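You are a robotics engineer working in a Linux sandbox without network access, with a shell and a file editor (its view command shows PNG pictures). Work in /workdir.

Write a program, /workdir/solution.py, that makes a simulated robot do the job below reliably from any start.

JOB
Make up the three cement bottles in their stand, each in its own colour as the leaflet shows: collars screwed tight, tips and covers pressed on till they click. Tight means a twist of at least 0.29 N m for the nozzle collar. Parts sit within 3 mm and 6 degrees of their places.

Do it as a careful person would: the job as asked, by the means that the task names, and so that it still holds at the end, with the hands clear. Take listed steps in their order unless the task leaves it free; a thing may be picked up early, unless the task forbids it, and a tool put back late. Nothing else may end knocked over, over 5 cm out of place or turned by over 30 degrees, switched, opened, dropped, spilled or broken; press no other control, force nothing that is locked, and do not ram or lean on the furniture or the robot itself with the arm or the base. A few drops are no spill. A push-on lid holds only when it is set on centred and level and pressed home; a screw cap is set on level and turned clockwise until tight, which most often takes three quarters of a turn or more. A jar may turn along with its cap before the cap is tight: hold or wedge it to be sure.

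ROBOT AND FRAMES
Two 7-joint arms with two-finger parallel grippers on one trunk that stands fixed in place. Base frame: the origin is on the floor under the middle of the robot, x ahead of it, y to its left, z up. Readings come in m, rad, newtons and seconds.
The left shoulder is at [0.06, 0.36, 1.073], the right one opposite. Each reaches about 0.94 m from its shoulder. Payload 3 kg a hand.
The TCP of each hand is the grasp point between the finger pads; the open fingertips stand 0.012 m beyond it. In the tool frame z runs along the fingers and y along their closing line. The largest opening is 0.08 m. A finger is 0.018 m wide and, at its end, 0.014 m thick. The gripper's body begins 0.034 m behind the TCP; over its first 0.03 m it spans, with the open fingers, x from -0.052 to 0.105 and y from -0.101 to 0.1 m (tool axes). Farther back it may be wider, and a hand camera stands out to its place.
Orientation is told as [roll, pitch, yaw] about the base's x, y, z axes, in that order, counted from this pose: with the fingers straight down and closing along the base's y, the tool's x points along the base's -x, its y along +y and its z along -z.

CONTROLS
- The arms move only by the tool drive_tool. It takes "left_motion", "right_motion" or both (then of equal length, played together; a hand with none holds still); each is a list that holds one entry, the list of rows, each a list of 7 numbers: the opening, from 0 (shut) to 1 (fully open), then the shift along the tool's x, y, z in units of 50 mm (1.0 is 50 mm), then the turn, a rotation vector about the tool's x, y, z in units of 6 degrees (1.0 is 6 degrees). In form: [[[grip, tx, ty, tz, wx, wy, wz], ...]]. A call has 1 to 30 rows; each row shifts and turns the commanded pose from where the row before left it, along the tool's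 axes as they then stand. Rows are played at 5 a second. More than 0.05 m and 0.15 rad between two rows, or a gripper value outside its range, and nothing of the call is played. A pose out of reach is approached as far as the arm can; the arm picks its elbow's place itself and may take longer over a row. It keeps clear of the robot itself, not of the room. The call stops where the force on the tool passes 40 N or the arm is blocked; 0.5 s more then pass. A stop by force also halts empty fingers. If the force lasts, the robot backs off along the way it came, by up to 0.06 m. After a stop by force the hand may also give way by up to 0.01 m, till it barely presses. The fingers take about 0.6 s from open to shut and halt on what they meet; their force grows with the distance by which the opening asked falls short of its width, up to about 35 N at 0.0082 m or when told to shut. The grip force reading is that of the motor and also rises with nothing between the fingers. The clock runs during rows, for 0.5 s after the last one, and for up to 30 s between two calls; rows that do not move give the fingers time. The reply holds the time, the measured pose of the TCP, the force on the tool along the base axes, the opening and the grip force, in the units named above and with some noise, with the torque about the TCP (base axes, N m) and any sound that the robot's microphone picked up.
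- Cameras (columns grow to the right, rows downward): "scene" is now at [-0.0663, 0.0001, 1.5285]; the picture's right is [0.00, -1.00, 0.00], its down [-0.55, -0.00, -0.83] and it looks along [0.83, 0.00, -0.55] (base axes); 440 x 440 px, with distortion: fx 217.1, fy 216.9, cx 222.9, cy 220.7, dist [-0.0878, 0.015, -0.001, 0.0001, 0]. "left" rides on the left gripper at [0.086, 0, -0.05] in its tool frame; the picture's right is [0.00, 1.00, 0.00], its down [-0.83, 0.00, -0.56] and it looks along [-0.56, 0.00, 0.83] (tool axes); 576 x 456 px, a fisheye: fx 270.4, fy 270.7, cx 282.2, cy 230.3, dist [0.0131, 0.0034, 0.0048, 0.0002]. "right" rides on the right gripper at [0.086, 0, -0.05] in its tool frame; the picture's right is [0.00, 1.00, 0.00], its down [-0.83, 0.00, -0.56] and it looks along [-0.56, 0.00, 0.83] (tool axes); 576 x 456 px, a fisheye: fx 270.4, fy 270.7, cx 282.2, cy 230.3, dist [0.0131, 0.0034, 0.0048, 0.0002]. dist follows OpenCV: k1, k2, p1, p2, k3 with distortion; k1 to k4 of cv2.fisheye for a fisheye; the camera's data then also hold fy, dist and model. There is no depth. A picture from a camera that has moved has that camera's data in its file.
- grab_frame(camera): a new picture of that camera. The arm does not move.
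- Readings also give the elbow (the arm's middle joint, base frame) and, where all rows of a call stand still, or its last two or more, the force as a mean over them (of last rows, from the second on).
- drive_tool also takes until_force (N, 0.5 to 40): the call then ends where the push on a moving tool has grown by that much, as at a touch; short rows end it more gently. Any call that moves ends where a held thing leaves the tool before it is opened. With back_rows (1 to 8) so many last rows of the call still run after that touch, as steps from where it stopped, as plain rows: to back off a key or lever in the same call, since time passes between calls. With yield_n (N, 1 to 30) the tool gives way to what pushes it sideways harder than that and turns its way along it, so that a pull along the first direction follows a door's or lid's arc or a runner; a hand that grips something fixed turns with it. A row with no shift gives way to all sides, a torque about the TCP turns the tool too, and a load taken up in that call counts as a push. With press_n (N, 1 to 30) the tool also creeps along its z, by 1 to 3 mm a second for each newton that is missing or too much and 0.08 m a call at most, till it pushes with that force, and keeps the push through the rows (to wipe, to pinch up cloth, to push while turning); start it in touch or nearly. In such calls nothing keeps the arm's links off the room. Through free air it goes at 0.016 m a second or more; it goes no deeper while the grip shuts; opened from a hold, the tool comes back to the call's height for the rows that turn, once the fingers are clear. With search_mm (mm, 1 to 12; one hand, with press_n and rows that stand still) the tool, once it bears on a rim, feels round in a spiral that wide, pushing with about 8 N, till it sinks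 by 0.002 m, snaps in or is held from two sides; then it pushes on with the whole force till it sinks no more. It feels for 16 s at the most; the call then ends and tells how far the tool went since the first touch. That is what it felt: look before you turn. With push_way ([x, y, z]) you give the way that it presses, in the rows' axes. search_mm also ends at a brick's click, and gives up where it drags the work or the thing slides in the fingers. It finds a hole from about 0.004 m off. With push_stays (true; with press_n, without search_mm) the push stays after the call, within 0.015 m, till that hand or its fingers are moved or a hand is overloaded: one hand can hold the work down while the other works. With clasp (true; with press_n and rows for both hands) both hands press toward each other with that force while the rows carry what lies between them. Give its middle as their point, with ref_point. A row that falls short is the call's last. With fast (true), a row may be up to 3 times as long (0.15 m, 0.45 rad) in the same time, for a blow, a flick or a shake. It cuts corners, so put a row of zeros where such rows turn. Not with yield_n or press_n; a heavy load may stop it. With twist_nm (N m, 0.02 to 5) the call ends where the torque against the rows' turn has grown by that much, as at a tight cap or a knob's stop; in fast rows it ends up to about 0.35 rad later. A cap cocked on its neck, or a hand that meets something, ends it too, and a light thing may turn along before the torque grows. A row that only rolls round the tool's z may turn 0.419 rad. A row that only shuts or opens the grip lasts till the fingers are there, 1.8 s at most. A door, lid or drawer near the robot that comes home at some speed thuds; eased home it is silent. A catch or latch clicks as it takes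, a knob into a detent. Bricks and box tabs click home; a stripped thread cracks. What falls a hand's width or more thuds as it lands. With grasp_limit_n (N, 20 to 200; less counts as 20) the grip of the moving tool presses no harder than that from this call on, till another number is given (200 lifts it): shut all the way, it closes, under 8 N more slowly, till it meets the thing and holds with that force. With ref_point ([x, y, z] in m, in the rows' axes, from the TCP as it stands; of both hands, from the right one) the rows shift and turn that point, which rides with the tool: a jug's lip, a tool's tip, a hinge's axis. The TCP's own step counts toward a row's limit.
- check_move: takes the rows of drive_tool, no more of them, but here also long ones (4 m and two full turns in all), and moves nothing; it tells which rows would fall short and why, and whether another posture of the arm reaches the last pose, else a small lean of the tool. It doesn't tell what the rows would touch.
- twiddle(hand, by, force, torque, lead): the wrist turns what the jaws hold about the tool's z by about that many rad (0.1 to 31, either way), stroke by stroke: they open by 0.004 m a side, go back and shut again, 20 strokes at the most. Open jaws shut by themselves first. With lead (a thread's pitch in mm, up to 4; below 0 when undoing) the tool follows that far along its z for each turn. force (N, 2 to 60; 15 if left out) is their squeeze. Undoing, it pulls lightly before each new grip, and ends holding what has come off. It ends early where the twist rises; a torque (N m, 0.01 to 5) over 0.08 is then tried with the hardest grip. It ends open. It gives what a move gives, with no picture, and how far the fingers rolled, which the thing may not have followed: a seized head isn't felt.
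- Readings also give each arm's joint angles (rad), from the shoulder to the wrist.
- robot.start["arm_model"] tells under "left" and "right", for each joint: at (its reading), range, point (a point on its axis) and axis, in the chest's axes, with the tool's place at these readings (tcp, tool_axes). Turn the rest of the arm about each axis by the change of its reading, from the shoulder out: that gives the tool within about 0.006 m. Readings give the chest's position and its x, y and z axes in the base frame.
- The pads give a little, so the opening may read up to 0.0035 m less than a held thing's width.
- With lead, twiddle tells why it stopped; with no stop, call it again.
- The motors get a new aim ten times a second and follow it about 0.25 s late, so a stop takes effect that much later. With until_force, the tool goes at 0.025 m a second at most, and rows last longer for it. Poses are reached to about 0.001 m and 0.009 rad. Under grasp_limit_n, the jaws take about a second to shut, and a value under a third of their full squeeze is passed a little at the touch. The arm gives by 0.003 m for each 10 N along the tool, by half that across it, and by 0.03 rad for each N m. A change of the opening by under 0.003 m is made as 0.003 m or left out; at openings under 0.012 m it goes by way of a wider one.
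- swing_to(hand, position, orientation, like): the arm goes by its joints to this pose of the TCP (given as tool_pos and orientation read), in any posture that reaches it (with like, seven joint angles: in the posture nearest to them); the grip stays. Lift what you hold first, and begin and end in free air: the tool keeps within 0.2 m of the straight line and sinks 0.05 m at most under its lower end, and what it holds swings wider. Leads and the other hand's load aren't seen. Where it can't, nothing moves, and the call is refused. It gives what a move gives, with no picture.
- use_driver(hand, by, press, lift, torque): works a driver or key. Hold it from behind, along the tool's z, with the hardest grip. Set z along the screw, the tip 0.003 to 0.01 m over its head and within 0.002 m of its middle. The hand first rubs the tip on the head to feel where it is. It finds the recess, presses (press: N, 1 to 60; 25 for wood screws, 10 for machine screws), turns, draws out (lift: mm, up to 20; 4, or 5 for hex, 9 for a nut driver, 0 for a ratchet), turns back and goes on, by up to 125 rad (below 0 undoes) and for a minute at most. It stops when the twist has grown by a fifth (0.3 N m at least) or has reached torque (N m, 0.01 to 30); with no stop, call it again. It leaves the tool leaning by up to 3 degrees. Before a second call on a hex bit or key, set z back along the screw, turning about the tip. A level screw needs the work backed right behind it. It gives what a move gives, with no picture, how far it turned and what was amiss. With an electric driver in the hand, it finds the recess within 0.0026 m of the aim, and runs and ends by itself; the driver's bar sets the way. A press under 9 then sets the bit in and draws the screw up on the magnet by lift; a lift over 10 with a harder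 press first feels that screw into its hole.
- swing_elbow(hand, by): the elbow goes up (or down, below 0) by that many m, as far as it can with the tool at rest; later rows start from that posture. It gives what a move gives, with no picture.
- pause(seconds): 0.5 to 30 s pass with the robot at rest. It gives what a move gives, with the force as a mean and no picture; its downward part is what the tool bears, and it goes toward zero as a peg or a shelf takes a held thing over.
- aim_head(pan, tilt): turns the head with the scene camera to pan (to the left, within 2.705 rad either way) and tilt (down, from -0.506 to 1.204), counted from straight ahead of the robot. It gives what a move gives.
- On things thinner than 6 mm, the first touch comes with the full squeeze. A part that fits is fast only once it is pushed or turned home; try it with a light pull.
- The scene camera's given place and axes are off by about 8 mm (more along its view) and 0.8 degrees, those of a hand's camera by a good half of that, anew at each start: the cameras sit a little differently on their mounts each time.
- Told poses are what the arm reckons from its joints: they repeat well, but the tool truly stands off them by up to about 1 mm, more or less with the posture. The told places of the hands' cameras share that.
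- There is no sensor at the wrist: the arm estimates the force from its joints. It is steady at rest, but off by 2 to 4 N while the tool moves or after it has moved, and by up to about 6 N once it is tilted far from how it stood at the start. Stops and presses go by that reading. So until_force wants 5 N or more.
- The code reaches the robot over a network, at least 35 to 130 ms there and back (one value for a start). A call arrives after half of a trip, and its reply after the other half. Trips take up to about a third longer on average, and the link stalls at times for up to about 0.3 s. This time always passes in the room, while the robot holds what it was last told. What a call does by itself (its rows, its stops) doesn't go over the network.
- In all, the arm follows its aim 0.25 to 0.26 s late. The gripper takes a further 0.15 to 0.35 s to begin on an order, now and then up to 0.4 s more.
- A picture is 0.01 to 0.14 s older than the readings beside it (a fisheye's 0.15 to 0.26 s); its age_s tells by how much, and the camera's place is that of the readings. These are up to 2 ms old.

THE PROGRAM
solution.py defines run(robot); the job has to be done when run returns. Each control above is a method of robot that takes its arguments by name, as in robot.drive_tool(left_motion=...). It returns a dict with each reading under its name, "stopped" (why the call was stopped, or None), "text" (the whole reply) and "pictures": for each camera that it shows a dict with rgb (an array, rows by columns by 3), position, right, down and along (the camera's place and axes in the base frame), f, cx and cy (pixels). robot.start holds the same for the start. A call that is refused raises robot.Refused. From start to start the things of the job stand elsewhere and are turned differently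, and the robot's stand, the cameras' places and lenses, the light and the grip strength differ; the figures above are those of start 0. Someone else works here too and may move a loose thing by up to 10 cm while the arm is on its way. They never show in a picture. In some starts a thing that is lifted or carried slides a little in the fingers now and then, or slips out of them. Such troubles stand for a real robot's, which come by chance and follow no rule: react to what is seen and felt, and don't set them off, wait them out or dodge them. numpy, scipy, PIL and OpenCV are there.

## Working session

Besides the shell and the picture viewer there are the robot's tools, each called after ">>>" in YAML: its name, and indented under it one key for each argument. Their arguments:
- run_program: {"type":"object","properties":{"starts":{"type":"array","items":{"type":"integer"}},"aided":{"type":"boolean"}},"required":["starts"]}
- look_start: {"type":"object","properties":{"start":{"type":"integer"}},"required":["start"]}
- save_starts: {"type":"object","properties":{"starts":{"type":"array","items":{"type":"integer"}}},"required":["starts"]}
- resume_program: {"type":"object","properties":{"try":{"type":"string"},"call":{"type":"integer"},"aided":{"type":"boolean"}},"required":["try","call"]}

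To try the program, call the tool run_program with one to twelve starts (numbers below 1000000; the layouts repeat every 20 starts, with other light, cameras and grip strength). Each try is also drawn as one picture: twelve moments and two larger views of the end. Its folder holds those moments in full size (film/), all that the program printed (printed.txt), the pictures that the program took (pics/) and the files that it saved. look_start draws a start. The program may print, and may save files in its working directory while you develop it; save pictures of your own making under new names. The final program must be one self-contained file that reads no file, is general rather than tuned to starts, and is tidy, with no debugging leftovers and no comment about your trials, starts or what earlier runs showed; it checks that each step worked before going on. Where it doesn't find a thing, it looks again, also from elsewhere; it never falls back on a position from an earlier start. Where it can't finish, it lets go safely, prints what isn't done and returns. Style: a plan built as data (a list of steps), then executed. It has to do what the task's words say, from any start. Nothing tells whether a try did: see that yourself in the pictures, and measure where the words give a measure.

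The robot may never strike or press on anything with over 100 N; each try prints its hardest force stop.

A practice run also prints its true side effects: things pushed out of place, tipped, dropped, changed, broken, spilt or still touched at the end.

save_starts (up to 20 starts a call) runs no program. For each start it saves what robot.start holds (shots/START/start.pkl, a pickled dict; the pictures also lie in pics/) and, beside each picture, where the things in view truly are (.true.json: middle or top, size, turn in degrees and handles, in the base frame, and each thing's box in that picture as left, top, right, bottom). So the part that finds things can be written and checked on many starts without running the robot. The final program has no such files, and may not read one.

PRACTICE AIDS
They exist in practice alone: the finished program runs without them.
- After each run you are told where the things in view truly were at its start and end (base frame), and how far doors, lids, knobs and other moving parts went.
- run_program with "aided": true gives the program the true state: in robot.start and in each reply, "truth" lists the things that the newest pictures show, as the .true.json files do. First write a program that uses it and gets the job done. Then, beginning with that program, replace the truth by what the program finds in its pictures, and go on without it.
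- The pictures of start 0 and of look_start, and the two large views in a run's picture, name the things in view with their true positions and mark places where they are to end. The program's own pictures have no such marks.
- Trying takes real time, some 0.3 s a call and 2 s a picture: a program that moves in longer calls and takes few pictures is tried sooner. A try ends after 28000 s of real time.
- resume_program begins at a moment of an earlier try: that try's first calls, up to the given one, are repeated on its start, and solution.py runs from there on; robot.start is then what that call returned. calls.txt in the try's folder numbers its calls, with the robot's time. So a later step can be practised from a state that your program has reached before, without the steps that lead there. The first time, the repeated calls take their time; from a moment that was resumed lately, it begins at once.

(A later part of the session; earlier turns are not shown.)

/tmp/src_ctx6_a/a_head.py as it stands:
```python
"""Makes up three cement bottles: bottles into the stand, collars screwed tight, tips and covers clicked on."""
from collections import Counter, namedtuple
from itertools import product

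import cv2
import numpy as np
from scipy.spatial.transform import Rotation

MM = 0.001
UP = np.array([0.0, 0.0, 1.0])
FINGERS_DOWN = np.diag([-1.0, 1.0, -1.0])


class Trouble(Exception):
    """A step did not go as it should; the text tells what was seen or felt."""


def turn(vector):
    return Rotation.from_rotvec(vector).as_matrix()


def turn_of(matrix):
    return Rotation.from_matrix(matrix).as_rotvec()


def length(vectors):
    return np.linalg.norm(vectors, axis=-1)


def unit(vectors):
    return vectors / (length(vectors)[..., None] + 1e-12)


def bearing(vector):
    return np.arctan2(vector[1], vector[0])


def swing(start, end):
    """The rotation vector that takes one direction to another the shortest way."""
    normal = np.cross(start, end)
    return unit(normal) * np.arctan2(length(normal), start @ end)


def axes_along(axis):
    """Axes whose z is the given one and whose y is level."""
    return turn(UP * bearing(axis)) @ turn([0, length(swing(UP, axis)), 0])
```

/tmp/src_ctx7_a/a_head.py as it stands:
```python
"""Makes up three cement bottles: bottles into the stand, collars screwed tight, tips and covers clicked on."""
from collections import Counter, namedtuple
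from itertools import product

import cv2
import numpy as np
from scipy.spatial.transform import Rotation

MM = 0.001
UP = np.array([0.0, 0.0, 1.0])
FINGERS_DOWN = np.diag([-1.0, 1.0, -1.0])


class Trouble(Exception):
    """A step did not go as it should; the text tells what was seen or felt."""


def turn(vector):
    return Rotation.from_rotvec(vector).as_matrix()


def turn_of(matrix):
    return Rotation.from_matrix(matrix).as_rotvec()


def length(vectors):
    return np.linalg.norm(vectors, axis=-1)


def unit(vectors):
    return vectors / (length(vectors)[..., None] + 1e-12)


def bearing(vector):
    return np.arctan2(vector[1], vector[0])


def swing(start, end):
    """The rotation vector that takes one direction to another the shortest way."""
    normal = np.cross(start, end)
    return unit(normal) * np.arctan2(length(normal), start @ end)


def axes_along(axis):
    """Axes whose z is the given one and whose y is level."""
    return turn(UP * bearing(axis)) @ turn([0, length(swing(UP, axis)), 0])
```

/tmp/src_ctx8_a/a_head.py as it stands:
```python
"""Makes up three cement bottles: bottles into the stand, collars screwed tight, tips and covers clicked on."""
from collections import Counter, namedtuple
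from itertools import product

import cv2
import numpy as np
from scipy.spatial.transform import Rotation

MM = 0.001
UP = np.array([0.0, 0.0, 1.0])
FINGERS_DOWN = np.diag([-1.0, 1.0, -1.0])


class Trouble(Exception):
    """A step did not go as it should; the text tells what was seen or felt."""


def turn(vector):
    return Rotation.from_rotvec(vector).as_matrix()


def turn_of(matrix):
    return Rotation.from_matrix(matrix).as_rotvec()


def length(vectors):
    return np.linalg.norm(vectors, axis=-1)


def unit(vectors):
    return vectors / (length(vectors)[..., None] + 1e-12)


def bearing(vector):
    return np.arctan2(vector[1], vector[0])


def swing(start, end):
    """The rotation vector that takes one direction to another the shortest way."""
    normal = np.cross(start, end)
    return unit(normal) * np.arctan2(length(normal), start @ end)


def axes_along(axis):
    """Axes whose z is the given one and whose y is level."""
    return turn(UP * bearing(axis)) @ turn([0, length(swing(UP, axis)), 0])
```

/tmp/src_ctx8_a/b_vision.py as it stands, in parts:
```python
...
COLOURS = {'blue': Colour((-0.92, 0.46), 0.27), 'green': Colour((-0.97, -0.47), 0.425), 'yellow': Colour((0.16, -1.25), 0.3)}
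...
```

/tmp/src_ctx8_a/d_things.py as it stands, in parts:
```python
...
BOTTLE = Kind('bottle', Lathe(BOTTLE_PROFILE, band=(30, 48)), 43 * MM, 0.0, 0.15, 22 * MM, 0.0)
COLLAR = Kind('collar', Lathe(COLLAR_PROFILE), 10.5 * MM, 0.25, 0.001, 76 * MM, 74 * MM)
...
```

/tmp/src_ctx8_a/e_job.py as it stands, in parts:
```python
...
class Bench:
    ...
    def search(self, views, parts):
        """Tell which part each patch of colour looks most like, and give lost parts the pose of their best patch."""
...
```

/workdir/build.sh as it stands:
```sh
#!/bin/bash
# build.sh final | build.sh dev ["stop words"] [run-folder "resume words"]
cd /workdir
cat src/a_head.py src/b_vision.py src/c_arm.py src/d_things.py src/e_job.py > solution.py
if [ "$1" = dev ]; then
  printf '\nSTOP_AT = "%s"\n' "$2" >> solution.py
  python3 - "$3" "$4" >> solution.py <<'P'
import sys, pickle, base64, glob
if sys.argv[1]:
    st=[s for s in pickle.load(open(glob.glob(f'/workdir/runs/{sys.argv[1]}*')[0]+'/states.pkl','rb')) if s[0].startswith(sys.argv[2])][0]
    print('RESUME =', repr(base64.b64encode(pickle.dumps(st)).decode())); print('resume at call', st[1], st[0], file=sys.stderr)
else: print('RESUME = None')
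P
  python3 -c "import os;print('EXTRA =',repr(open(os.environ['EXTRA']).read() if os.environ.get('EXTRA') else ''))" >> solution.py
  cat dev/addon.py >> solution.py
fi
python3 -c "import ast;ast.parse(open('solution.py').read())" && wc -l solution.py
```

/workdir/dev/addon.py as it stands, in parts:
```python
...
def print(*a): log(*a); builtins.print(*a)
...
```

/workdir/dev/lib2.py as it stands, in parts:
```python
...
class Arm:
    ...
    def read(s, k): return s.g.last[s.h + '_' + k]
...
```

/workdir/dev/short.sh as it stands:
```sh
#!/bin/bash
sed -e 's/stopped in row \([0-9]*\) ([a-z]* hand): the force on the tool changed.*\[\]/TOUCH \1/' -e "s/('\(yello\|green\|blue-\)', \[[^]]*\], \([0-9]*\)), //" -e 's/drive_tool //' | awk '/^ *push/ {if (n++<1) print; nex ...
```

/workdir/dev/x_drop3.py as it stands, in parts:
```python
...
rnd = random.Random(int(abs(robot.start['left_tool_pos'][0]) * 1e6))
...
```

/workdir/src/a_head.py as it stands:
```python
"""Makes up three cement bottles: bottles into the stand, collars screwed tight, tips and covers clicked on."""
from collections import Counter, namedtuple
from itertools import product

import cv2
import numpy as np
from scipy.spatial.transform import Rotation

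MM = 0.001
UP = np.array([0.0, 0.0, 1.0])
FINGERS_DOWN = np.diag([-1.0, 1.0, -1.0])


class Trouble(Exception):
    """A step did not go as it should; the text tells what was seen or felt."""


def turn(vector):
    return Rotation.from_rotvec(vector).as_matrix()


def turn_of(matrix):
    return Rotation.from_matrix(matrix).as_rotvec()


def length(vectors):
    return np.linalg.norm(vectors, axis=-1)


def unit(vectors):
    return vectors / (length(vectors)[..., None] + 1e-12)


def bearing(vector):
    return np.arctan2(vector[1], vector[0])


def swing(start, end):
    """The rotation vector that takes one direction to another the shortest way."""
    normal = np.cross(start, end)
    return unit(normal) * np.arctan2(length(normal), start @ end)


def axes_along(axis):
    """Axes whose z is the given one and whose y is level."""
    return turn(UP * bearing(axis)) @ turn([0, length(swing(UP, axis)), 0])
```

>>> run_program:
  starts: [40,41,42,43]

```text
start 40: the program ran to its end; ended at 1424 s after 1204 calls; force stops 0; side effects: none; picture: runs/039_start40/film.png
truly, at the start (base frame, m): blue-banded bottle middle [0.72, 0.385, 0.766], turned -90.0 degrees; green-banded bottle middle [0.81, 0.33, 0.766], turned -90.0 degrees; yellow-banded bottle middle [0.81, 0.435, 0.766], turned -90.0 degrees; nozzle collar middle [0.83, -0.305, 0.743], turned -90.0 degrees; dispensing tip middle [0.75, -0.235, 0.752], turned -90.0 degrees; tip cover middle [0.68, -0.285, 0.75], turned -90.0 degrees; nozzle collar middle [0.83, -0.185, 0.743], turned -90.0 degrees; dispensing tip middle [0.75, -0.285, 0.752], turned -90.0 degrees; tip cover middle [0.68, -0.235, 0.75], turned -90.0 degrees; nozzle collar middle [0.83, -0.245, 0.743],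 turned -90.0 degrees; dispensing tip middle [0.75, -0.185, 0.752], turned -90.0 degrees; tip cover middle [0.68, -0.185, 0.75], turned -90.0 degrees; bottle stand middle [0.755, 0.055, 0.742], turned -90.0 degrees; cement bottle board middle [0.75, 0.055, 0.73], turned -90.0 degrees
truly, at the end (base frame, m): blue-banded bottle middle [0.757, 0.129, 0.772], turned -104.0 degrees; green-banded bottle middle [0.757, 0.054, 0.772], turned -160.0 degrees; yellow-banded bottle middle [0.757, -0.02, 0.772], turned -122.0 degrees; nozzle collar middle [0.757, 0.129, 0.815], turned -151.0 degrees; dispensing tip middle [0.757, 0.129, 0.841], turned -152.0 degrees; tip cover middle [0.757, 0.129, 0.849], turned -150.0 degrees; nozzle collar middle [0.757, 0.054, 0.815], turned -85.0 degrees; dispensing tip middle [0.757, 0.054, 0.84], turned -150.0 degrees; tip cover middle [0.757, 0.054, 0.849], turned -150.0 degrees; nozzle collar middle [0.757, -0.02, 0.815], turned -62.0 degrees; dispensing tip middle [0.757, -0.02, 0.84], turned -165.0 degrees; tip cover middle [0.757, -0.02, 0.849], turned -75.0 degrees
The blue collar took a twist of about 0.50 N m.
The green collar took a twist of about 0.45 N m.
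The yellow collar took a twist of about 0.56 N m.
All three bottles are made up.

start 41: the program ran to its end; ended at 1478 s after 1213 calls; force stops 0; side effects: none; picture: runs/039_start41/film.png
truly, at the start (base frame, m): blue-banded bottle middle [0.72, 0.385, 0.766], turned -90.0 degrees; green-banded bottle middle [0.81, 0.33, 0.766], turned -90.0 degrees; yellow-banded bottle middle [0.81, 0.435, 0.766], turned -90.0 degrees; nozzle collar middle [0.83, -0.305, 0.743], turned -90.0 degrees; dispensing tip middle [0.75, -0.235, 0.752], turned -90.0 degrees; tip cover middle [0.68, -0.285, 0.75], turned -90.0 degrees; nozzle collar middle [0.83, -0.185, 0.743], turned -90.0 degrees; dispensing tip middle [0.75, -0.285, 0.752], turned -90.0 degrees; tip cover middle [0.68, -0.235, 0.75], turned -90.0 degrees; nozzle collar middle [0.83, -0.245, 0.743], turned -90.0 degrees; dispensing tip middle [0.75, -0.185, 0.752], turned -90.0 degrees; tip cover middle [0.68, -0.185, 0.75], turned -90.0 degrees; bottle stand middle [0.755, 0.055, 0.742], turned -90.0 degrees; cement bottle board middle [0.75, 0.055, 0.73], turned -90.0 degrees
truly, at the end (base frame, m): blue-banded bottle middle [0.756, 0.129, 0.772], turned -105.0 degrees; green-banded bottle middle [0.756, 0.053, 0.772], turned -78.0 degrees; yellow-banded bottle middle [0.755, -0.02, 0.772], turned -117.0 degrees; nozzle collar middle [0.756, 0.129, 0.815], turned -152.0 degrees; dispensing tip middle [0.756, 0.129, 0.841], turned -151.0 degrees; tip cover middle [0.756, 0.129, 0.849], turned -151.0 degrees; nozzle collar middle [0.756, 0.053, 0.815], turned -158.0 degrees; dispensing tip middle [0.756, 0.054, 0.84], turned -150.0 degrees; tip cover middle [0.756, 0.054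, 0.849], turned -150.0 degrees; nozzle collar middle [0.755, -0.02, 0.815], turned -72.0 degrees; dispensing tip middle [0.755, -0.02, 0.84], turned -134.0 degrees; tip cover middle [0.756, -0.021, 0.849], turned -91.0 degrees
The blue collar took a twist of about 0.48 N m.
The green collar took a twist of about 0.54 N m.
The yellow collar took a twist of about 0.52 N m.
All three bottles are made up.

start 42: the program ran to its end; ended at 1718 s after 1371 calls; force stops 0; side effects: none; picture: runs/039_start42/film.png
truly, at the start (base frame, m): blue-banded bottle middle [0.72, 0.385, 0.766], turned -90.0 degrees; green-banded bottle middle [0.81, 0.33, 0.766], turned -90.0 degrees; yellow-banded bottle middle [0.81, 0.435, 0.766], turned -90.0 degrees; nozzle collar middle [0.83, -0.305, 0.743], turned -90.0 degrees; dispensing tip middle [0.75, -0.235, 0.752], turned -90.0 degrees; tip cover middle [0.68, -0.285, 0.75], turned -90.0 degrees; nozzle collar middle [0.83, -0.185, 0.743], turned -90.0 degrees; dispensing tip middle [0.75, -0.285, 0.752], turned -90.0 degrees; tip cover middle [0.68, -0.235, 0.75], turned -90.0 degrees; nozzle collar middle [0.83, -0.245, 0.743], turned -90.0 degrees; dispensing tip middle [0.75, -0.185, 0.752], turned -90.0 degrees; tip cover middle [0.68, -0.185, 0.75], turned -90.0 degrees; bottle stand middle [0.755, 0.055, 0.742], turned -90.0 degrees; cement bottle board middle [0.75, 0.055, 0.73], turned -90.0 degrees
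truly, at the end (base frame, m): blue-banded bottle middle [0.758, 0.129, 0.772], turned -105.0 degrees; green-banded bottle middle [0.757, 0.054, 0.772], turned -161.0 degrees; yellow-banded bottle middle [0.757, -0.02, 0.772], turned -127.0 degrees; nozzle collar middle [0.758, 0.129, 0.815], turned -151.0 degrees; dispensing tip middle [0.758, 0.129, 0.841], turned -152.0 degrees; tip cover middle [0.758, 0.129, 0.849], turned -135.0 degrees; nozzle collar middle [0.757, 0.054, 0.815], turned -101.0 degrees; dispensing tip middle [0.757, 0.054, 0.84], turned -147.0 degrees; tip cover middle [0.757, 0.054, 0.849], turned -150.0 degrees; nozzle collar middle [0.757, -0.02, 0.815], turned -78.0 degrees; dispensing tip middle [0.758, -0.021, 0.841], turned 15.0 degrees; tip cover middle [0.758, -0.021, 0.849], turned -75.0 degrees
The blue collar took a twist of about 0.51 N m.
The green collar took a twist of about 0.54 N m.
The yellow collar took a twist of about 0.43 N m.
press the yellow tip on: the yellow tip is not between the fingers
All three bottles are made up.

start 43: the program ran to its end; ended at 1428 s after 1229 calls; force stops 0; side effects: none; picture: runs/039_start43/film.png
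truly, at the start (base frame, m): blue-banded bottle middle [0.72, 0.385, 0.766], turned -90.0 degrees; green-banded bottle middle [0.81, 0.33, 0.766], turned -90.0 degrees; yellow-banded bottle middle [0.81, 0.435, 0.766], turned -90.0 degrees; nozzle collar middle [0.83, -0.305, 0.743], turned -90.0 degrees; dispensing tip middle [0.75, -0.235, 0.752], turned -90.0 degrees; tip cover middle [0.68, -0.285, 0.75], turned -90.0 degrees; nozzle collar middle [0.83, -0.185, 0.743], turned -90.0 degrees; dispensing tip middle [0.75, -0.285, 0.752], turned -90.0 degrees; tip cover middle [0.68, -0.235, 0.75], turned -90.0 degrees; nozzle collar middle [0.83, -0.245, 0.743], turned -90.0 degrees; dispensing tip middle [0.75, -0.185, 0.752], turned -90.0 degrees; tip cover middle [0.68, -0.185, 0.75], turned -90.0 degrees; bottle stand middle [0.755, 0.055, 0.742], turned -90.0 degrees; cement bottle board middle [0.75, 0.055, 0.73], turned -90.0 degrees
truly, at the end (base frame, m): blue-banded bottle middle [0.757, 0.129, 0.772], turned -99.0 degrees; green-banded bottle middle [0.757, 0.054, 0.772], turned -84.0 degrees; yellow-banded bottle middle [0.757, -0.02, 0.772], turned -118.0 degrees; nozzle collar middle [0.757, 0.129, 0.815], turned -144.0 degrees; dispensing tip middle [0.757, 0.129, 0.841], turned -149.0 degrees; tip cover middle [0.757, 0.129, 0.849], turned -150.0 degrees; nozzle collar middle [0.757, 0.054, 0.815], turned -24.0 degrees; dispensing tip middle [0.757, 0.054, 0.84], turned -150.0 degrees; tip cover middle [0.757, 0.054, 0.849], turned -150.0 degrees; nozzle collar middle [0.757, -0.02, 0.815], turned -72.0 degrees; dispensing tip middle [0.757, -0.021, 0.841], turned -103.0 degrees; tip cover middle [0.757, -0.021, 0.849], turned -75.0 degrees
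The blue collar took a twist of about 0.51 N m.
The green collar took a twist of about 0.52 N m.
The yellow collar took a twist of about 0.48 N m.
All three bottles are made up.
```

View /workdir/runs/039_start42/film.png

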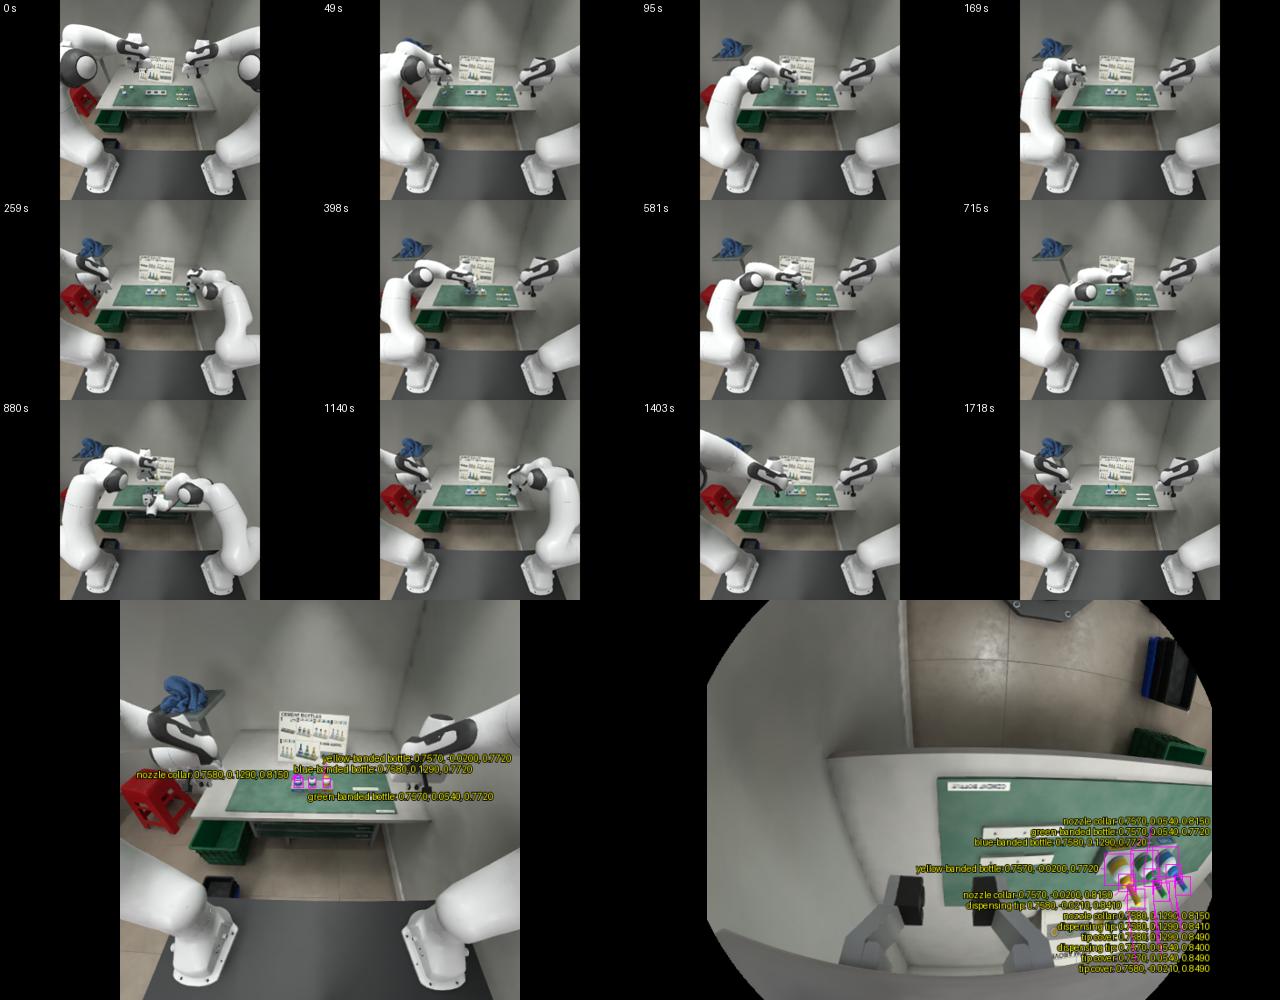

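View /workdir/start0/pics/000_scene.png

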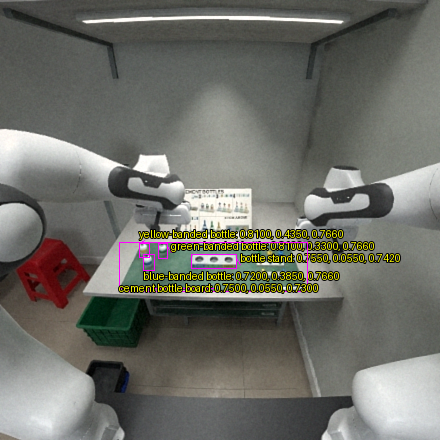

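```bash
cd /workdir; ls runs/039_start42 runs/039_start42/film; head -5 runs/039_start42/calls.txt | cut -c1-250; for s in 40 41 42 43; do echo $s; cut -d' ' -f2- runs/039_start$s/calls.txt | grep -o -E "swing_to|drive_tool|grab_frame|pause" | sort | uniq -c; done
```

```text
runs/039_start42:
calls.txt
film
film.png
pics
printed.txt
solution.py

runs/039_start42/film:
00_0s.png
01_49s.png
02_95s.png
03_169s.png
04_259s.png
05_398s.png
06_581s.png
07_715s.png
08_880s.png
09_1140s.png
10_1403s.png
11_1718s.png
1 2.2 s drive_tool
2 3.4 s pause
3 3.5 s grab_frame
4 5.5 s drive_tool
5 6.7 s pause
40
    913 drive_tool
    138 grab_frame
    138 pause
     15 swing_to
41
    915 drive_tool
    142 grab_frame
    142 pause
     14 swing_to
42
   1042 drive_tool
    153 grab_frame
    153 pause
     23 swing_to
43
    934 drive_tool
    140 grab_frame
    140 pause
     15 swing_to
```

```bash
cd /workdir && ls *.png dev/*.png 2>/dev/null | head -30; ls /tmp/*leaf* 2>/dev/null; ls runs/039_start42/pics | grep png | tail -30 | tr '\n' ' '
```

```text
622_left.png 625_left.png 636_left.png 639_left.png 650_left.png 653_left.png 665_right.png 668_right.png 690_left.png 734_right.png 738_right.png 741_right.png 762_left.png 809_right.png 812_right.png 815_right.png 839_left.png 884_right.png 900_right.png 904_right.png 909_right.png 924_right.png 928_right.png 949_right.png 952_right.png 961_right.png 964_right.png 973_right.png 984_right.png 987_right.png 
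```

```bash
cd /workdir && python3 - <<'P'
from PIL import Image
import glob,re
fs=sorted(glob.glob('runs/039_start42/pics/*.png'),key=lambda f:int(re.search(r'/(\d+)_',f.split('pics')[1]).group(1)))
print([f.split('/')[-1] for f in fs][-8:])
a=Image.open('runs/039_start42/pics/665_right.png').rotate(180); b=Image.open(fs[-1]); c=Image.open('runs/039_start42/pics/734_right.png').rotate(180)
W=Image.new('RGB',(576*3,456)); W.paste(a,(0,0)); W.paste(c,(576,0)); W.paste(b,(1152,0)); W.save('/tmp/leaf.png')
P
```

```text
['1367_right.png', '1384_left.png', '1387_left.png', '1395_left.png', '1404_left.png', '1407_left.png', '1432_left.png', '1435_left.png']
```

View /tmp/leaf.png

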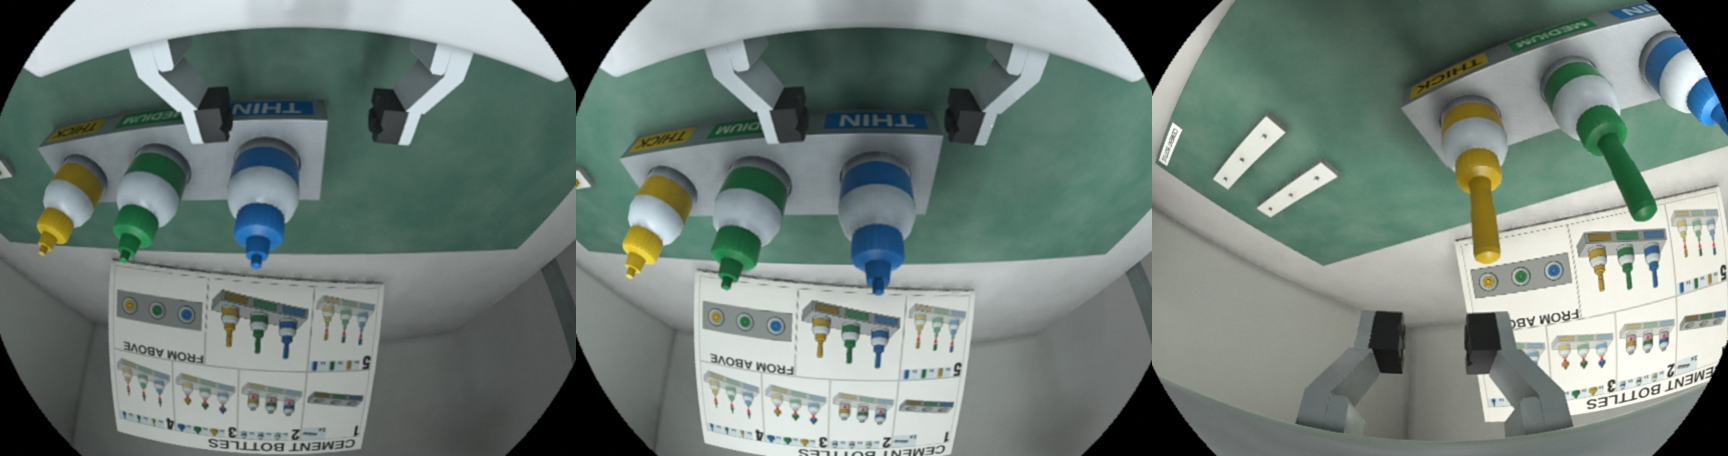

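```bash
cd /workdir && grep -n -B14 -A14 "sits 3.0" runs/037_start29/log.txt | bash dev/short.sh; echo ------; grep -n -B12 -A22 "stopped 17" runs/037_start30/log.txt | bash dev/short.sh
```

```text
30-   grasp green bottle left cost 0.29 yaw -30 lean 0 cam 0.00 bend 0.89 open 62 askew 0.00 cpu 1.3
31-   #113 stand ok [755.1  54.8 754.9] yaw 0.2 m 0.74 [([0.755, 0.055, 0.742], -90.0)]
32-   #113 load False d [0.2 0.1 0.1] rot [-0.2  0.1 -0. ] m 0.71 sh 0.98 w 41.3 | prior err [-0.4  0.2  0.2] tilt 0.0/0 yaw -90.0 | fit err [-0.5  0.2  0.1] tilt 0.3/0 yaw -90.0
33-   #121 TOUCH 6
34-   #121 release green bottle at [754.8  54.7 780.8] yaw -30 lean 0 w 41.3 bend 0.93 q [0.4, 1.1, 0.1, 1.2, -0.1, 0.9, -0.1] err [-0.2  0.7  0.2] tilt 0.1/1 yaw -90.0
35-   #131 green bottle ok [755.9  55.1 734.3] moved 1.2 m 0.75 sh 0.86 err [0.4 0.4 0.3] tilt 0.9/0 yaw -90.0
36-== #131 t=153 real 298 cpu 24: stand the yellow bottle in its pocket
37-   grasp yellow bottle left cost 0.56 yaw 0 lean 0 cam 0.00 bend 0.89 open 62 askew 0.00 cpu 1.0
38-   #140 yellow bottle ok [810.1 435.4 728.3] moved 1.5 m 0.86 sh 0.96 err [-0.1  0.3  0.3] tilt 0.2/0 yaw -90.0
39-   grasp yellow bottle left cost 0.56 yaw 0 lean 0 cam 0.00 bend 0.90 open 62 askew 0.00 cpu 1.2
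40-   #164 stand ok [754.9  55.2 755.3] yaw 0.1 m 0.66 [([0.755, 0.055, 0.742], -90.0)]
41-   #164 load False d [ 0.2 -0.2 -0.3] rot [0.1 0.1 0. ] m 0.70 sh 0.98 w 41.3 | prior err [-0.1  0.5 -0.3] tilt 0.2/0 yaw -120.0 | fit err [-0.3  0.4 -0. ] tilt 0.1/0 yaw -120.0
42-   #173 release yellow bottle at [755.2 -19.6 780.7] yaw -30 lean 0 w 41.3 bend 1.12 q [0.5, 1.3, 0.1, 0.8, -0.1, 1.1, 0.0] err [ 0.   0.5 -0.3] tilt 0.1/0 yaw -120.0
43-   #183 yellow bottle ok [755.8 -19.3 736.2] moved 2.7 m 0.83 sh 0.92 err [ 0.2 -0.   0. ] tilt 5.7/6 yaw -119.0
44:stand the yellow bottle in its pocket: the yellow bottle sits 3.0 mm and 6 degrees off
45-== #183 t=210 real 412 cpu 29: back off
46-== #184 t=213 real 414 cpu 29: stand the yellow bottle in its pocket
47-   grasp yellow bottle right cost 0.31 yaw 45 lean 0 cam 0.00 bend 0.97 open 62 askew 0.00 cpu 2.7
48-   #199 yellow bottle ok [755.7 -19.  736. ] moved 0.4 m 0.62 sh 0.89 err [ 0.  -0.5 -0.2] tilt 6.6/6 yaw -119.0
49-   grasp yellow bottle right cost 0.27 yaw 45 lean 0 cam 0.00 bend 0.97 open 62 askew 0.01 cpu 2.6
50-   #223 stand ok [754.6  55.3 754.8] yaw -0.0 m 0.59 [([0.755, 0.055, 0.742], -90.0)]
51-   #223 load True d [ 1.7 -0.   1.6] rot [-0.1  1.  -0. ] m 0.77 sh 0.97 w 41.3 | prior err [-0.6  0.9  0.3] tilt 0.3/1 yaw -42.0 | fit err [-0.2 -0.2 -1.1] tilt 0.9/1 yaw -42.0
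52-   #232 TOUCH 7
53-   #240 TOUCH 6
54-   #240 release yellow bottle at [754.4 -19.3 781.6] yaw 90 lean 6 w 41.3 bend 1.07 q [0.4, 1.2, 0.2, 0.9, -0.3, 1.1, -1.0] err [-0.5  0.2 -0.3] tilt 0.1/0 yaw -56.0
55-   #251 yellow bottle ok [754.4 -21.1 734.1] moved 0.5 m 0.77 sh 0.89 err [-0.7 -0.2  0.1] tilt 0.3/0 yaw -56.0
56-== #251 t=294 real 561 cpu 38: set the blue collar on its bottle
57-   grasp blue collar right cost 1.12 yaw 90 lean 23 cam -0.39 bend 0.85 open 46 askew 0.00 cpu 0.9
58-   #262 blue collar ok [ 829.9 -304.3  727.6] moved 1.5 m 0.93 sh 0.97 err [-0.1  0.4 -0.6] tilt 1.1/0 yaw -90.0
------
15-      found green bottle [809.  329.4 729.2] iou 0.87 err [-1.  -0.6  1.2] tilt 0.0/0 yaw -90.0
16-      found yellow bottle [809.4 433.9 728.7] iou 0.88 err [-0.6 -1.1  0.7] tilt 0.0/0 yaw -90.0
17-== #33 t=39 real 93 cpu 10: stand the blue bottle in its pocket
18-   grasp blue bottle left cost 0.22 yaw 0 lean 0 cam 0.00 bend 0.64 open 62 askew 0.00 cpu 1.2
19-   #41 blue bottle ok [719.5 384.5 727.7] moved 2.3 m 0.83 sh 0.99 err [-0.9 -0.5 -0.3] tilt 0.6/0 yaw -90.0
20-   grasp blue bottle left cost 0.22 yaw 0 lean 0 cam 0.00 bend 0.63 open 62 askew 0.00 cpu 1.2
21-   #62 stand ok [755.   54.5 754.3] yaw 0.1 m 0.88 [([0.755, 0.055, 0.742], -90.0)]
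22-   #62 load False d [-0.1 -0.2  0.3] rot [0.2 0.2 0. ] m 0.69 sh 0.99 w 41.3 | prior err [-0.5  0.3 -0.7] tilt 0.3/0 yaw -105.0 | fit err [-0.3  0.2 -1.1] tilt 0.3/0 yaw -105.0
23-   #70 TOUCH 7
24-   #77 TOUCH 7
25-   #84 TOUCH 7
26-   #92 TOUCH 4
27:stand the blue bottle in its pocket: the blue bottle stopped 17 mm short of the floor of its pocket
28-== #92 t=103 real 211 cpu 16: back off
29-== #93 t=104 real 214 cpu 16: stand the blue bottle in its pocket
30-   #99 stand ok [755.   54.4 754.4] yaw 0.1 m 0.85 [([0.755, 0.055, 0.742], -90.0)]
31-   #99 load True d [ 5.2 -0.2 -0.5] rot [0.2 6.4 0. ] m 0.70 sh 0.99 w 41.3 | prior err [ 0.1 -0.7 -1.3] tilt 0.3/7 yaw -105.0 | fit err [-0.8 -0.5 -1. ] tilt 6.7/7 yaw -105.0
32-   #107 TOUCH 7
33-   #115 TOUCH 6
34-   #115 release blue bottle at [754.1 129.6 780.5] yaw -15 lean 6 w 41.3 bend 0.65 q [0.3, 0.9, 0.0, 1.5, -0.0, 0.6, 0.1] err [-1.1 -0.4 -0.4] tilt 0.2/1 yaw -105.0
35-   #125 blue bottle ok [755.1 129.3 733.1] moved 1.2 m 0.73 sh 0.94 err [ 0.2 -0.4 -0.9] tilt 1.5/0 yaw -105.0
36-== #125 t=135 real 276 cpu 18: stand the green bottle in its pocket
37-   grasp green bottle left cost 0.31 yaw -30 lean 0 cam 0.00 bend 0.88 open 62 askew 0.00 cpu 1.4
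38-   #133 green bottle ok [810.1 329.  726.9] moved 2.6 m 0.76 sh 0.97 err [-0.3 -0.7 -1.1] tilt 0.8/0 yaw -90.0
39-   grasp green bottle left cost 0.29 yaw -30 lean 0 cam 0.00 bend 0.88 open 62 askew 0.00 cpu 1.2
40-   #160 stand ok [754.9  54.2 754.2] yaw 0.0 m 0.79 [([0.755, 0.055, 0.742], -90.0)]
41-   #160 load False d [ 0.5  0.  -0.2] rot [-0.1  0.3 -0. ] m 0.69 sh 0.97 w 41.3 | prior err [-0.3  0.  -0.9] tilt 0.1/1 yaw -90.0 | fit err [-0.6  0.1 -0.7] tilt 0.4/1 yaw -90.0
42-   #169 TOUCH 6
43-   #169 release green bottle at [755.5  53.9 780.7] yaw -30 lean 1 w 41.3 bend 0.95 q [0.4, 1.1, 0.1, 1.1, -0.1, 0.9, -0.1] err [-0.9 -0.8 -1.1] tilt 0.3/1 yaw -90.0
44-   #179 green bottle ok [754.7  54.2 733.1] moved 0.8 m 0.57 sh 0.78 err [-0.3 -0.4 -0.9] tilt 0.5/0 yaw -90.0
45-== #179 t=192 real 377 cpu 24: stand the yellow bottle in its pocket
46-   grasp yellow bottle left cost 0.56 yaw 0 lean 0 cam 0.00 bend 0.90 open 62 askew 0.00 cpu 1.0
47-   #189 yellow bottle ok [810.6 434.3 726.8] moved 2.3 m 0.78 sh 0.97 err [ 0.  -0.7 -1.2] tilt 0.8/0 yaw -90.0
48-   grasp yellow bottle left cost 0.56 yaw 0 lean 0 cam 0.00 bend 0.90 open 62 askew 0.00 cpu 1.0
49-   #217 stand ok [755.   54.2 754.1] yaw -0.0 m 0.64 [([0.755, 0.055, 0.742], -90.0)]
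```

```bash
cd /workdir && cat dev/x_drop3.py; sed -n 120,200p dev/addon.py; for d in runs/03[4-7]_start*; do grep -v "took a twist\|All three" $d/printed.txt | sed "s|^|$(basename $d) |"; done | cut -c1-170 | tail -70
```

```text
import random
rnd = random.Random(int(abs(robot.start['left_tool_pos'][0]) * 1e6))
_which = {rnd.choice(list(COLOURS)) + ' tip', rnd.choice(list(COLOURS)) + ' cover'}
_dropped = set()
_grasp0 = Handler.grasp
def _grasp(self, part, stance):
    _grasp0(self, part, stance)
    hand = stance.hand
    if str(part) in _which and str(part) not in _dropped:
        _dropped.add(str(part))
        h = rnd.uniform(0.0, 0.06)
        hand.go(hand.aim + h * UP, step=20 * MM)
        load, hand.load, hand.opening = hand.load, None, 0.04
        a = rnd.uniform(0, 6.28); v = [0.12 * np.cos(a), 0.12 * np.sin(a), -0.1, 0, 0, 0]
        hand.drive([v] * 4); hand.aim, hand.aim_axes = hand.place, hand.axes
        log(f"DROP {part} from {30 + h / MM:.0f}")
        hand.load = load
        hand.jaws(0.0)
Handler.grasp = _grasp
if RESUME:
    import base64
    _words, _T['calls'], _S = pickle.loads(base64.b64decode(RESUME))
    Job.find_things = lambda self: None
    _init0 = Bench.__init__
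    def _init(self, robot):
        _init0(self, robot)
        self.stand = Stand(_S['stand']['top'], 0.0); self.stand.__dict__.update(_S['stand'])
        for colour in COLOURS:
            base = Pocket(self.stand, colour)
            for kind in (BOTTLE, COLLAR, TIP, COVER):
                base = self.parts[kind.name, colour] = Part(kind, colour, base)
                base.__dict__.update(_S['parts'][kind.name, colour])
        self.racks, self.resting_places = _S['racks'], _S['rest']
        for h, d in zip(self.hands, _S['hands']):
            h.__dict__.update(d); h.load = h.load and self.parts[h.load]
    Bench.__init__ = _init
_attempt0 = attempt
def attempt(job, words, action, *a):
    _T['job'] = job
    log(f"== #{_T['calls']} t={job.link.reply['time_s']:.0f} real {time.time() - _T['t0']:.0f} cpu {time.process_time():.0f}: {words}")
    if STOP_AT and words.startswith(STOP_AT): raise StopIteration
    _STATES.append((words, _T['calls'], _state(job)))
    return _attempt0(job, words, action, *a)
_run0 = run
def run(robot):
    import os
    globals()['robot'] = robot; exec(EXTRA, globals())
    try: _run0(robot)
    except StopIteration: pass
    except Exception: traceback.print_exc()
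    pickle.dump(_LOG, open('views.pkl', 'wb')); pickle.dump(_STATES, open('states.pkl', 'wb'))
035_start0 right_gripper_force: 0.1
035_start0 right_joint angles: [0.684, 1.045, 0.244, 1.169, -1.075, 1.504, -0.836]
035_start0 right_elbow: [0.29, -0.146, 1.1619]
035_start0 right hand out of reach, approached as far as the arm can: row 2 (row 2: the arm would meet the other arm; short by 0.01 m and 0.0 rad)
035_start0 right joints allow a turn about the tool's z of: [2.967, -2.793]
035_start0 chest position: [0.0, -0.0001, 1.0729]
035_start0 chest axes: [[1.0, 0.0, 0.0], [0.0, 1.0, 0.0], [0.0, 0.0, 1.0]]
035_start0 head pan, tilt: [0.0, 0.583]
035_start0 [0.5196, 0.46, 0.9655]
035_start0 time_s: 47.3
035_start0 left_tool_pos: [0.5197, 0.4597, 0.9653]
035_start0 left_orientation: [0.0, 0.0, 0.0]
035_start0 left_contact_force: [-0.3, -1.4, 1.2]
035_start0 left_wrist_torque: [0.17, 0.13, -0.02]
035_start0 left_width: 0.08
035_start0 left_gripper_force: 0.1
035_start0 left_joint angles: [-0.059, -0.077, -0.155, 2.459, -0.017, 0.759, -0.201]
035_start0 left_elbow: [0.116, 0 [0.6364, 0.0561, 0.9555]
036_start0 seq: the right hand was stopped: stopped in row 10 (right hand): the arm was blocked (forearm on something outside); the commanded pose is now the measured one
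037_start28 press the blue tip on: the blue tip is not between the fingers
037_start28 press the blue cover on: the blue cover is not between the fingers
037_start29 stand the yellow bottle in its pocket: the yellow bottle sits 3.0 mm and 6 degrees off
037_start29 press the blue tip on: the blue tip is not between the fingers
037_start29 press the blue tip on: the blue tip is not between the fingers
037_start29 press the yellow cover on: the yellow cover is not between the fingers
037_start30 stand the blue bottle in its pocket: the blue bottle stopped 17 mm short of the floor of its pocket
037_start30 press the green tip on: the green tip is not between the fingers
037_start30 press the yellow cover on: the yellow cover is not between the fingers
037_start31 press the blue tip on: the blue tip is not between the fingers
037_start31 press the yellow cover on: the yellow cover is not between the fingers
037_start32 press the yellow tip on: the yellow tip is not between the fingers
037_start32 press the blue cover on: the blue cover is not between the fingers
037_start32 press the blue cover on: the right hand was stopped: stopped in row 3 (right hand): the arm was blocked (forearm on something outside); the commanded pose is 
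037_start33 press the blue tip on: the blue tip is not between the fingers
037_start33 press the green cover on: the green cover is not between the fingers
037_start33 press the yellow cover on: the yellow cover is not between the fingers
037_start34 press the blue tip on: the blue tip is not between the fingers
037_start34 press the green cover on: the green cover is not between the fingers
037_start35 press the green tip on: the green tip is not between the fingers
037_start35 press the blue cover on: the right hand was stopped: stopped in row 5 (right hand): the arm was blocked (forearm on something outside); the commanded pose is 
037_start35 back off: the right hand was stopped: stopped in row 2 (right hand): the arm was blocked; the commanded pose is now the measured one
037_start35 press the blue cover on: the right hand was stopped: stopped in row 2 (right hand): the arm was blocked (forearm on something outside); the commanded pose is 
037_start35 press the blue cover on: the right hand was stopped: stopped in row 2 (right hand): the arm was blocked (forearm on something outside); the commanded pose is 
037_start35 press the blue cover on: the right hand was stopped: stopped in row 1 (right hand): the arm was blocked (forearm on something outside); the commanded pose is 
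037_start35 press the blue cover on: the right hand was stopped: stopped in row 1 (right hand): the arm was blocked (forearm on something outside); the commanded pose is 
037_start35 press the blue cover on: the right hand was stopped: stopped in row 1 (right hand): the arm was blocked (forearm on something outside); the commanded pose is 
037_start35 Not done: press the blue cover on
037_start36 press the blue tip on: the blue tip is not between the fingers
037_start36 press the blue cover on: the blue cover is not between the fingers
037_start37 press the green tip on: the green tip is not between the fingers
037_start37 press the green cover on: the green cover is not between the fingers
037_start38 press the blue tip on: the blue tip is not between the fingers
037_start38 press the green cover on: the green cover is not between the fingers
037_start38 press the yellow cover on: the yellow cover is not between the fingers
037_start39 press the yellow tip on: the yellow tip is not between the fingers
037_start39 press the yellow tip on: the yellow tip is not between the fingers
037_start39 press the yellow tip on: the right hand was stopped: stopped in row 4 (right hand): the arm was blocked (forearm on something outside); the commanded pose is 
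037_start39 press the blue cover on: the right hand was stopped: stopped in row 3 (right hand): the arm was blocked (forearm on something outside); the commanded pose is 
037_start39 press the blue cover on: the right hand was stopped: stopped in row 2 (right hand): the arm was blocked (forearm on something outside); the commanded pose is 
037_start39 press the blue cover on: the right hand was stopped: stopped in row 3 (right hand): the arm was blocked (forearm on something outside); the commanded pose is 
037_start39 press the blue cover on: the right hand was stopped: stopped in row 2 (right hand): the arm was blocked (forearm on something outside); the commanded pose is 
037_start39 press the blue cover on: the right hand was stopped: stopped in row 2 (right hand): the arm was blocked (forearm on something outside); the commanded pose is 
037_start39 press the blue cover on: the right hand was stopped: stopped in row 2 (right hand): the arm was blocked (forearm on something outside); the commanded pose is 
037_start39 press the green cover on: the right hand was stopped: stopped in row 5 (right hand): the arm was blocked (forearm on something outside); the commanded pose is
037_start39 press the green cover on: the right hand was stopped: stopped in row 2 (right hand): the arm was blocked (forearm on something outside); the commanded pose is
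037_start39 press the green cover on: the right hand was stopped: stopped in row 3 (right hand): the arm was blocked; the commanded pose is now the measured one
037_start39 press the green cover on: the right hand was stopped: stopped in row 3 (right hand): the arm was blocked (forearm on something outside); the commanded pose is
037_start39 press the green cover on: the right hand was stopped: stopped in row 2 (right hand): the arm was blocked; the commanded pose is now the measured one
037_start39 press the green cover on: the right hand was stopped: stopped in row 3 (right hand): the arm was blocked (forearm on something outside); the commanded pose is
037_start39 Not done: press the blue cover on; press the green cover on
```

```bash
cd /workdir && grep -H "is not between the fingers" runs/*/printed.txt | grep -E "bottle is|collar is" | cut -c1-140 | head -30; echo; for d in runs/*; do if grep -q "DROP.*\(bottle\|collar\)" $d/log.txt 2>/dev/null; then echo $d $(grep -c "DROP" $d/log.txt) $(tail -1 $d/printed.txt | cut -c1-100); fi; done; cat dev/x_drop2.py
```

```text
runs/028_start0/printed.txt:stand the yellow bottle in its pocket: the yellow bottle is not between the fingers
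runs/028_start1/printed.txt:back off: the green bottle is not between the fingers

runs/031_start20 3 final: the right hand was stopped: stopped in row 3 (right hand): the arm was blocked; the commanded
runs/031_start21 7 drop cover blue: the hand met something on its way to the blue cover
runs/031_start22 7 drop cover blue: the right hand was stopped: stopped in row 5 (right hand): the force on the tool pa
runs/031_start23 2 final: the right hand was stopped: stopped in row 7 (right hand): the arm was blocked; the commanded
runs/031_start24 8
runs/031_start25 3 drop tip blue: the right hand was stopped: stopped in row 3 (right hand): the arm was blocked; the c
runs/031_start26 5 final: the left hand was stopped: stopped in row 4 (left hand): the held thing left the tool; the co
runs/031_start27 7 final: the right hand was stopped: stopped in row 4 (right hand): the arm was blocked; the commanded
import random
rnd = random.Random(int(abs(robot.start['left_tool_pos'][0]) * 1e6))
_c = rnd.choice(list(COLOURS))
PLAN[:] = [s for s in PLAN if s.part[1] == _c and not s.words.startswith('tighten')]
_dropped = set()
_grasp0 = Handler.grasp
def _grasp(self, part, stance):
    _grasp0(self, part, stance)
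    hand = stance.hand
    if part.kind.name in ('tip', 'cover') and str(part) not in _dropped:
        _dropped.add(str(part))
        h = rnd.uniform(0.0, 0.06)
        hand.go(hand.aim + h * UP, step=20 * MM)
        load, hand.load, hand.opening = hand.load, None, 0.04
        a = rnd.uniform(0, 6.28); v = [0.12 * np.cos(a), 0.12 * np.sin(a), -0.1, 0, 0, 0]
        hand.drive([v] * 4); hand.aim, hand.aim_axes = hand.place, hand.axes
        log(f"DROP {part} from {30 + h / MM:.0f}")
        hand.load = load
        hand.jaws(0.0)
Handler.grasp = _grasp
```

```bash
cd /workdir && python3 - <<'P'
s=open('dev/x_drop3.py').read()
s=s.replace("_dropped = set()","_r2 = random.Random(int(abs(robot.start['left_tool_pos'][1]) * 1e6))\n_which |= {_r2.choice(list(COLOURS)) + ' bottle', _r2.choice(list(COLOURS)) + ' collar'}\n_dropped = set()")
s=s.replace("h = rnd.uniform(0.0, 0.06)","R = _r2 if part.kind in (BOTTLE, COLLAR) else rnd\n        h = R.uniform(0.0, 0.06)")
s=s.replace("None, 0.04","None, (0.06 if part.kind is BOTTLE else 0.04)").replace("a = rnd.uniform","a = R.uniform")
open('dev/x_drop4.py','w').write(s); print(s)
P
EXTRA=dev/x_drop4.py ./build.sh dev ""
```

```text
import random
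rnd = random.Random(int(abs(robot.start['left_tool_pos'][0]) * 1e6))
_which = {rnd.choice(list(COLOURS)) + ' tip', rnd.choice(list(COLOURS)) + ' cover'}
_r2 = random.Random(int(abs(robot.start['left_tool_pos'][1]) * 1e6))
_which |= {_r2.choice(list(COLOURS)) + ' bottle', _r2.choice(list(COLOURS)) + ' collar'}
_dropped = set()
_grasp0 = Handler.grasp
def _grasp(self, part, stance):
    _grasp0(self, part, stance)
    hand = stance.hand
    if str(part) in _which and str(part) not in _dropped:
        _dropped.add(str(part))
        R = _r2 if part.kind in (BOTTLE, COLLAR) else rnd
        h = R.uniform(0.0, 0.06)
        hand.go(hand.aim + h * UP, step=20 * MM)
        load, hand.load, hand.opening = hand.load, None, (0.06 if part.kind is BOTTLE else 0.04)
        a = R.uniform(0, 6.28); v = [0.12 * np.cos(a), 0.12 * np.sin(a), -0.1, 0, 0, 0]
        hand.drive([v] * 4); hand.aim, hand.aim_axes = hand.place, hand.axes
        log(f"DROP {part} from {30 + h / MM:.0f}")
        hand.load = load
        hand.jaws(0.0)
Handler.grasp = _grasp

1530 solution.py
```

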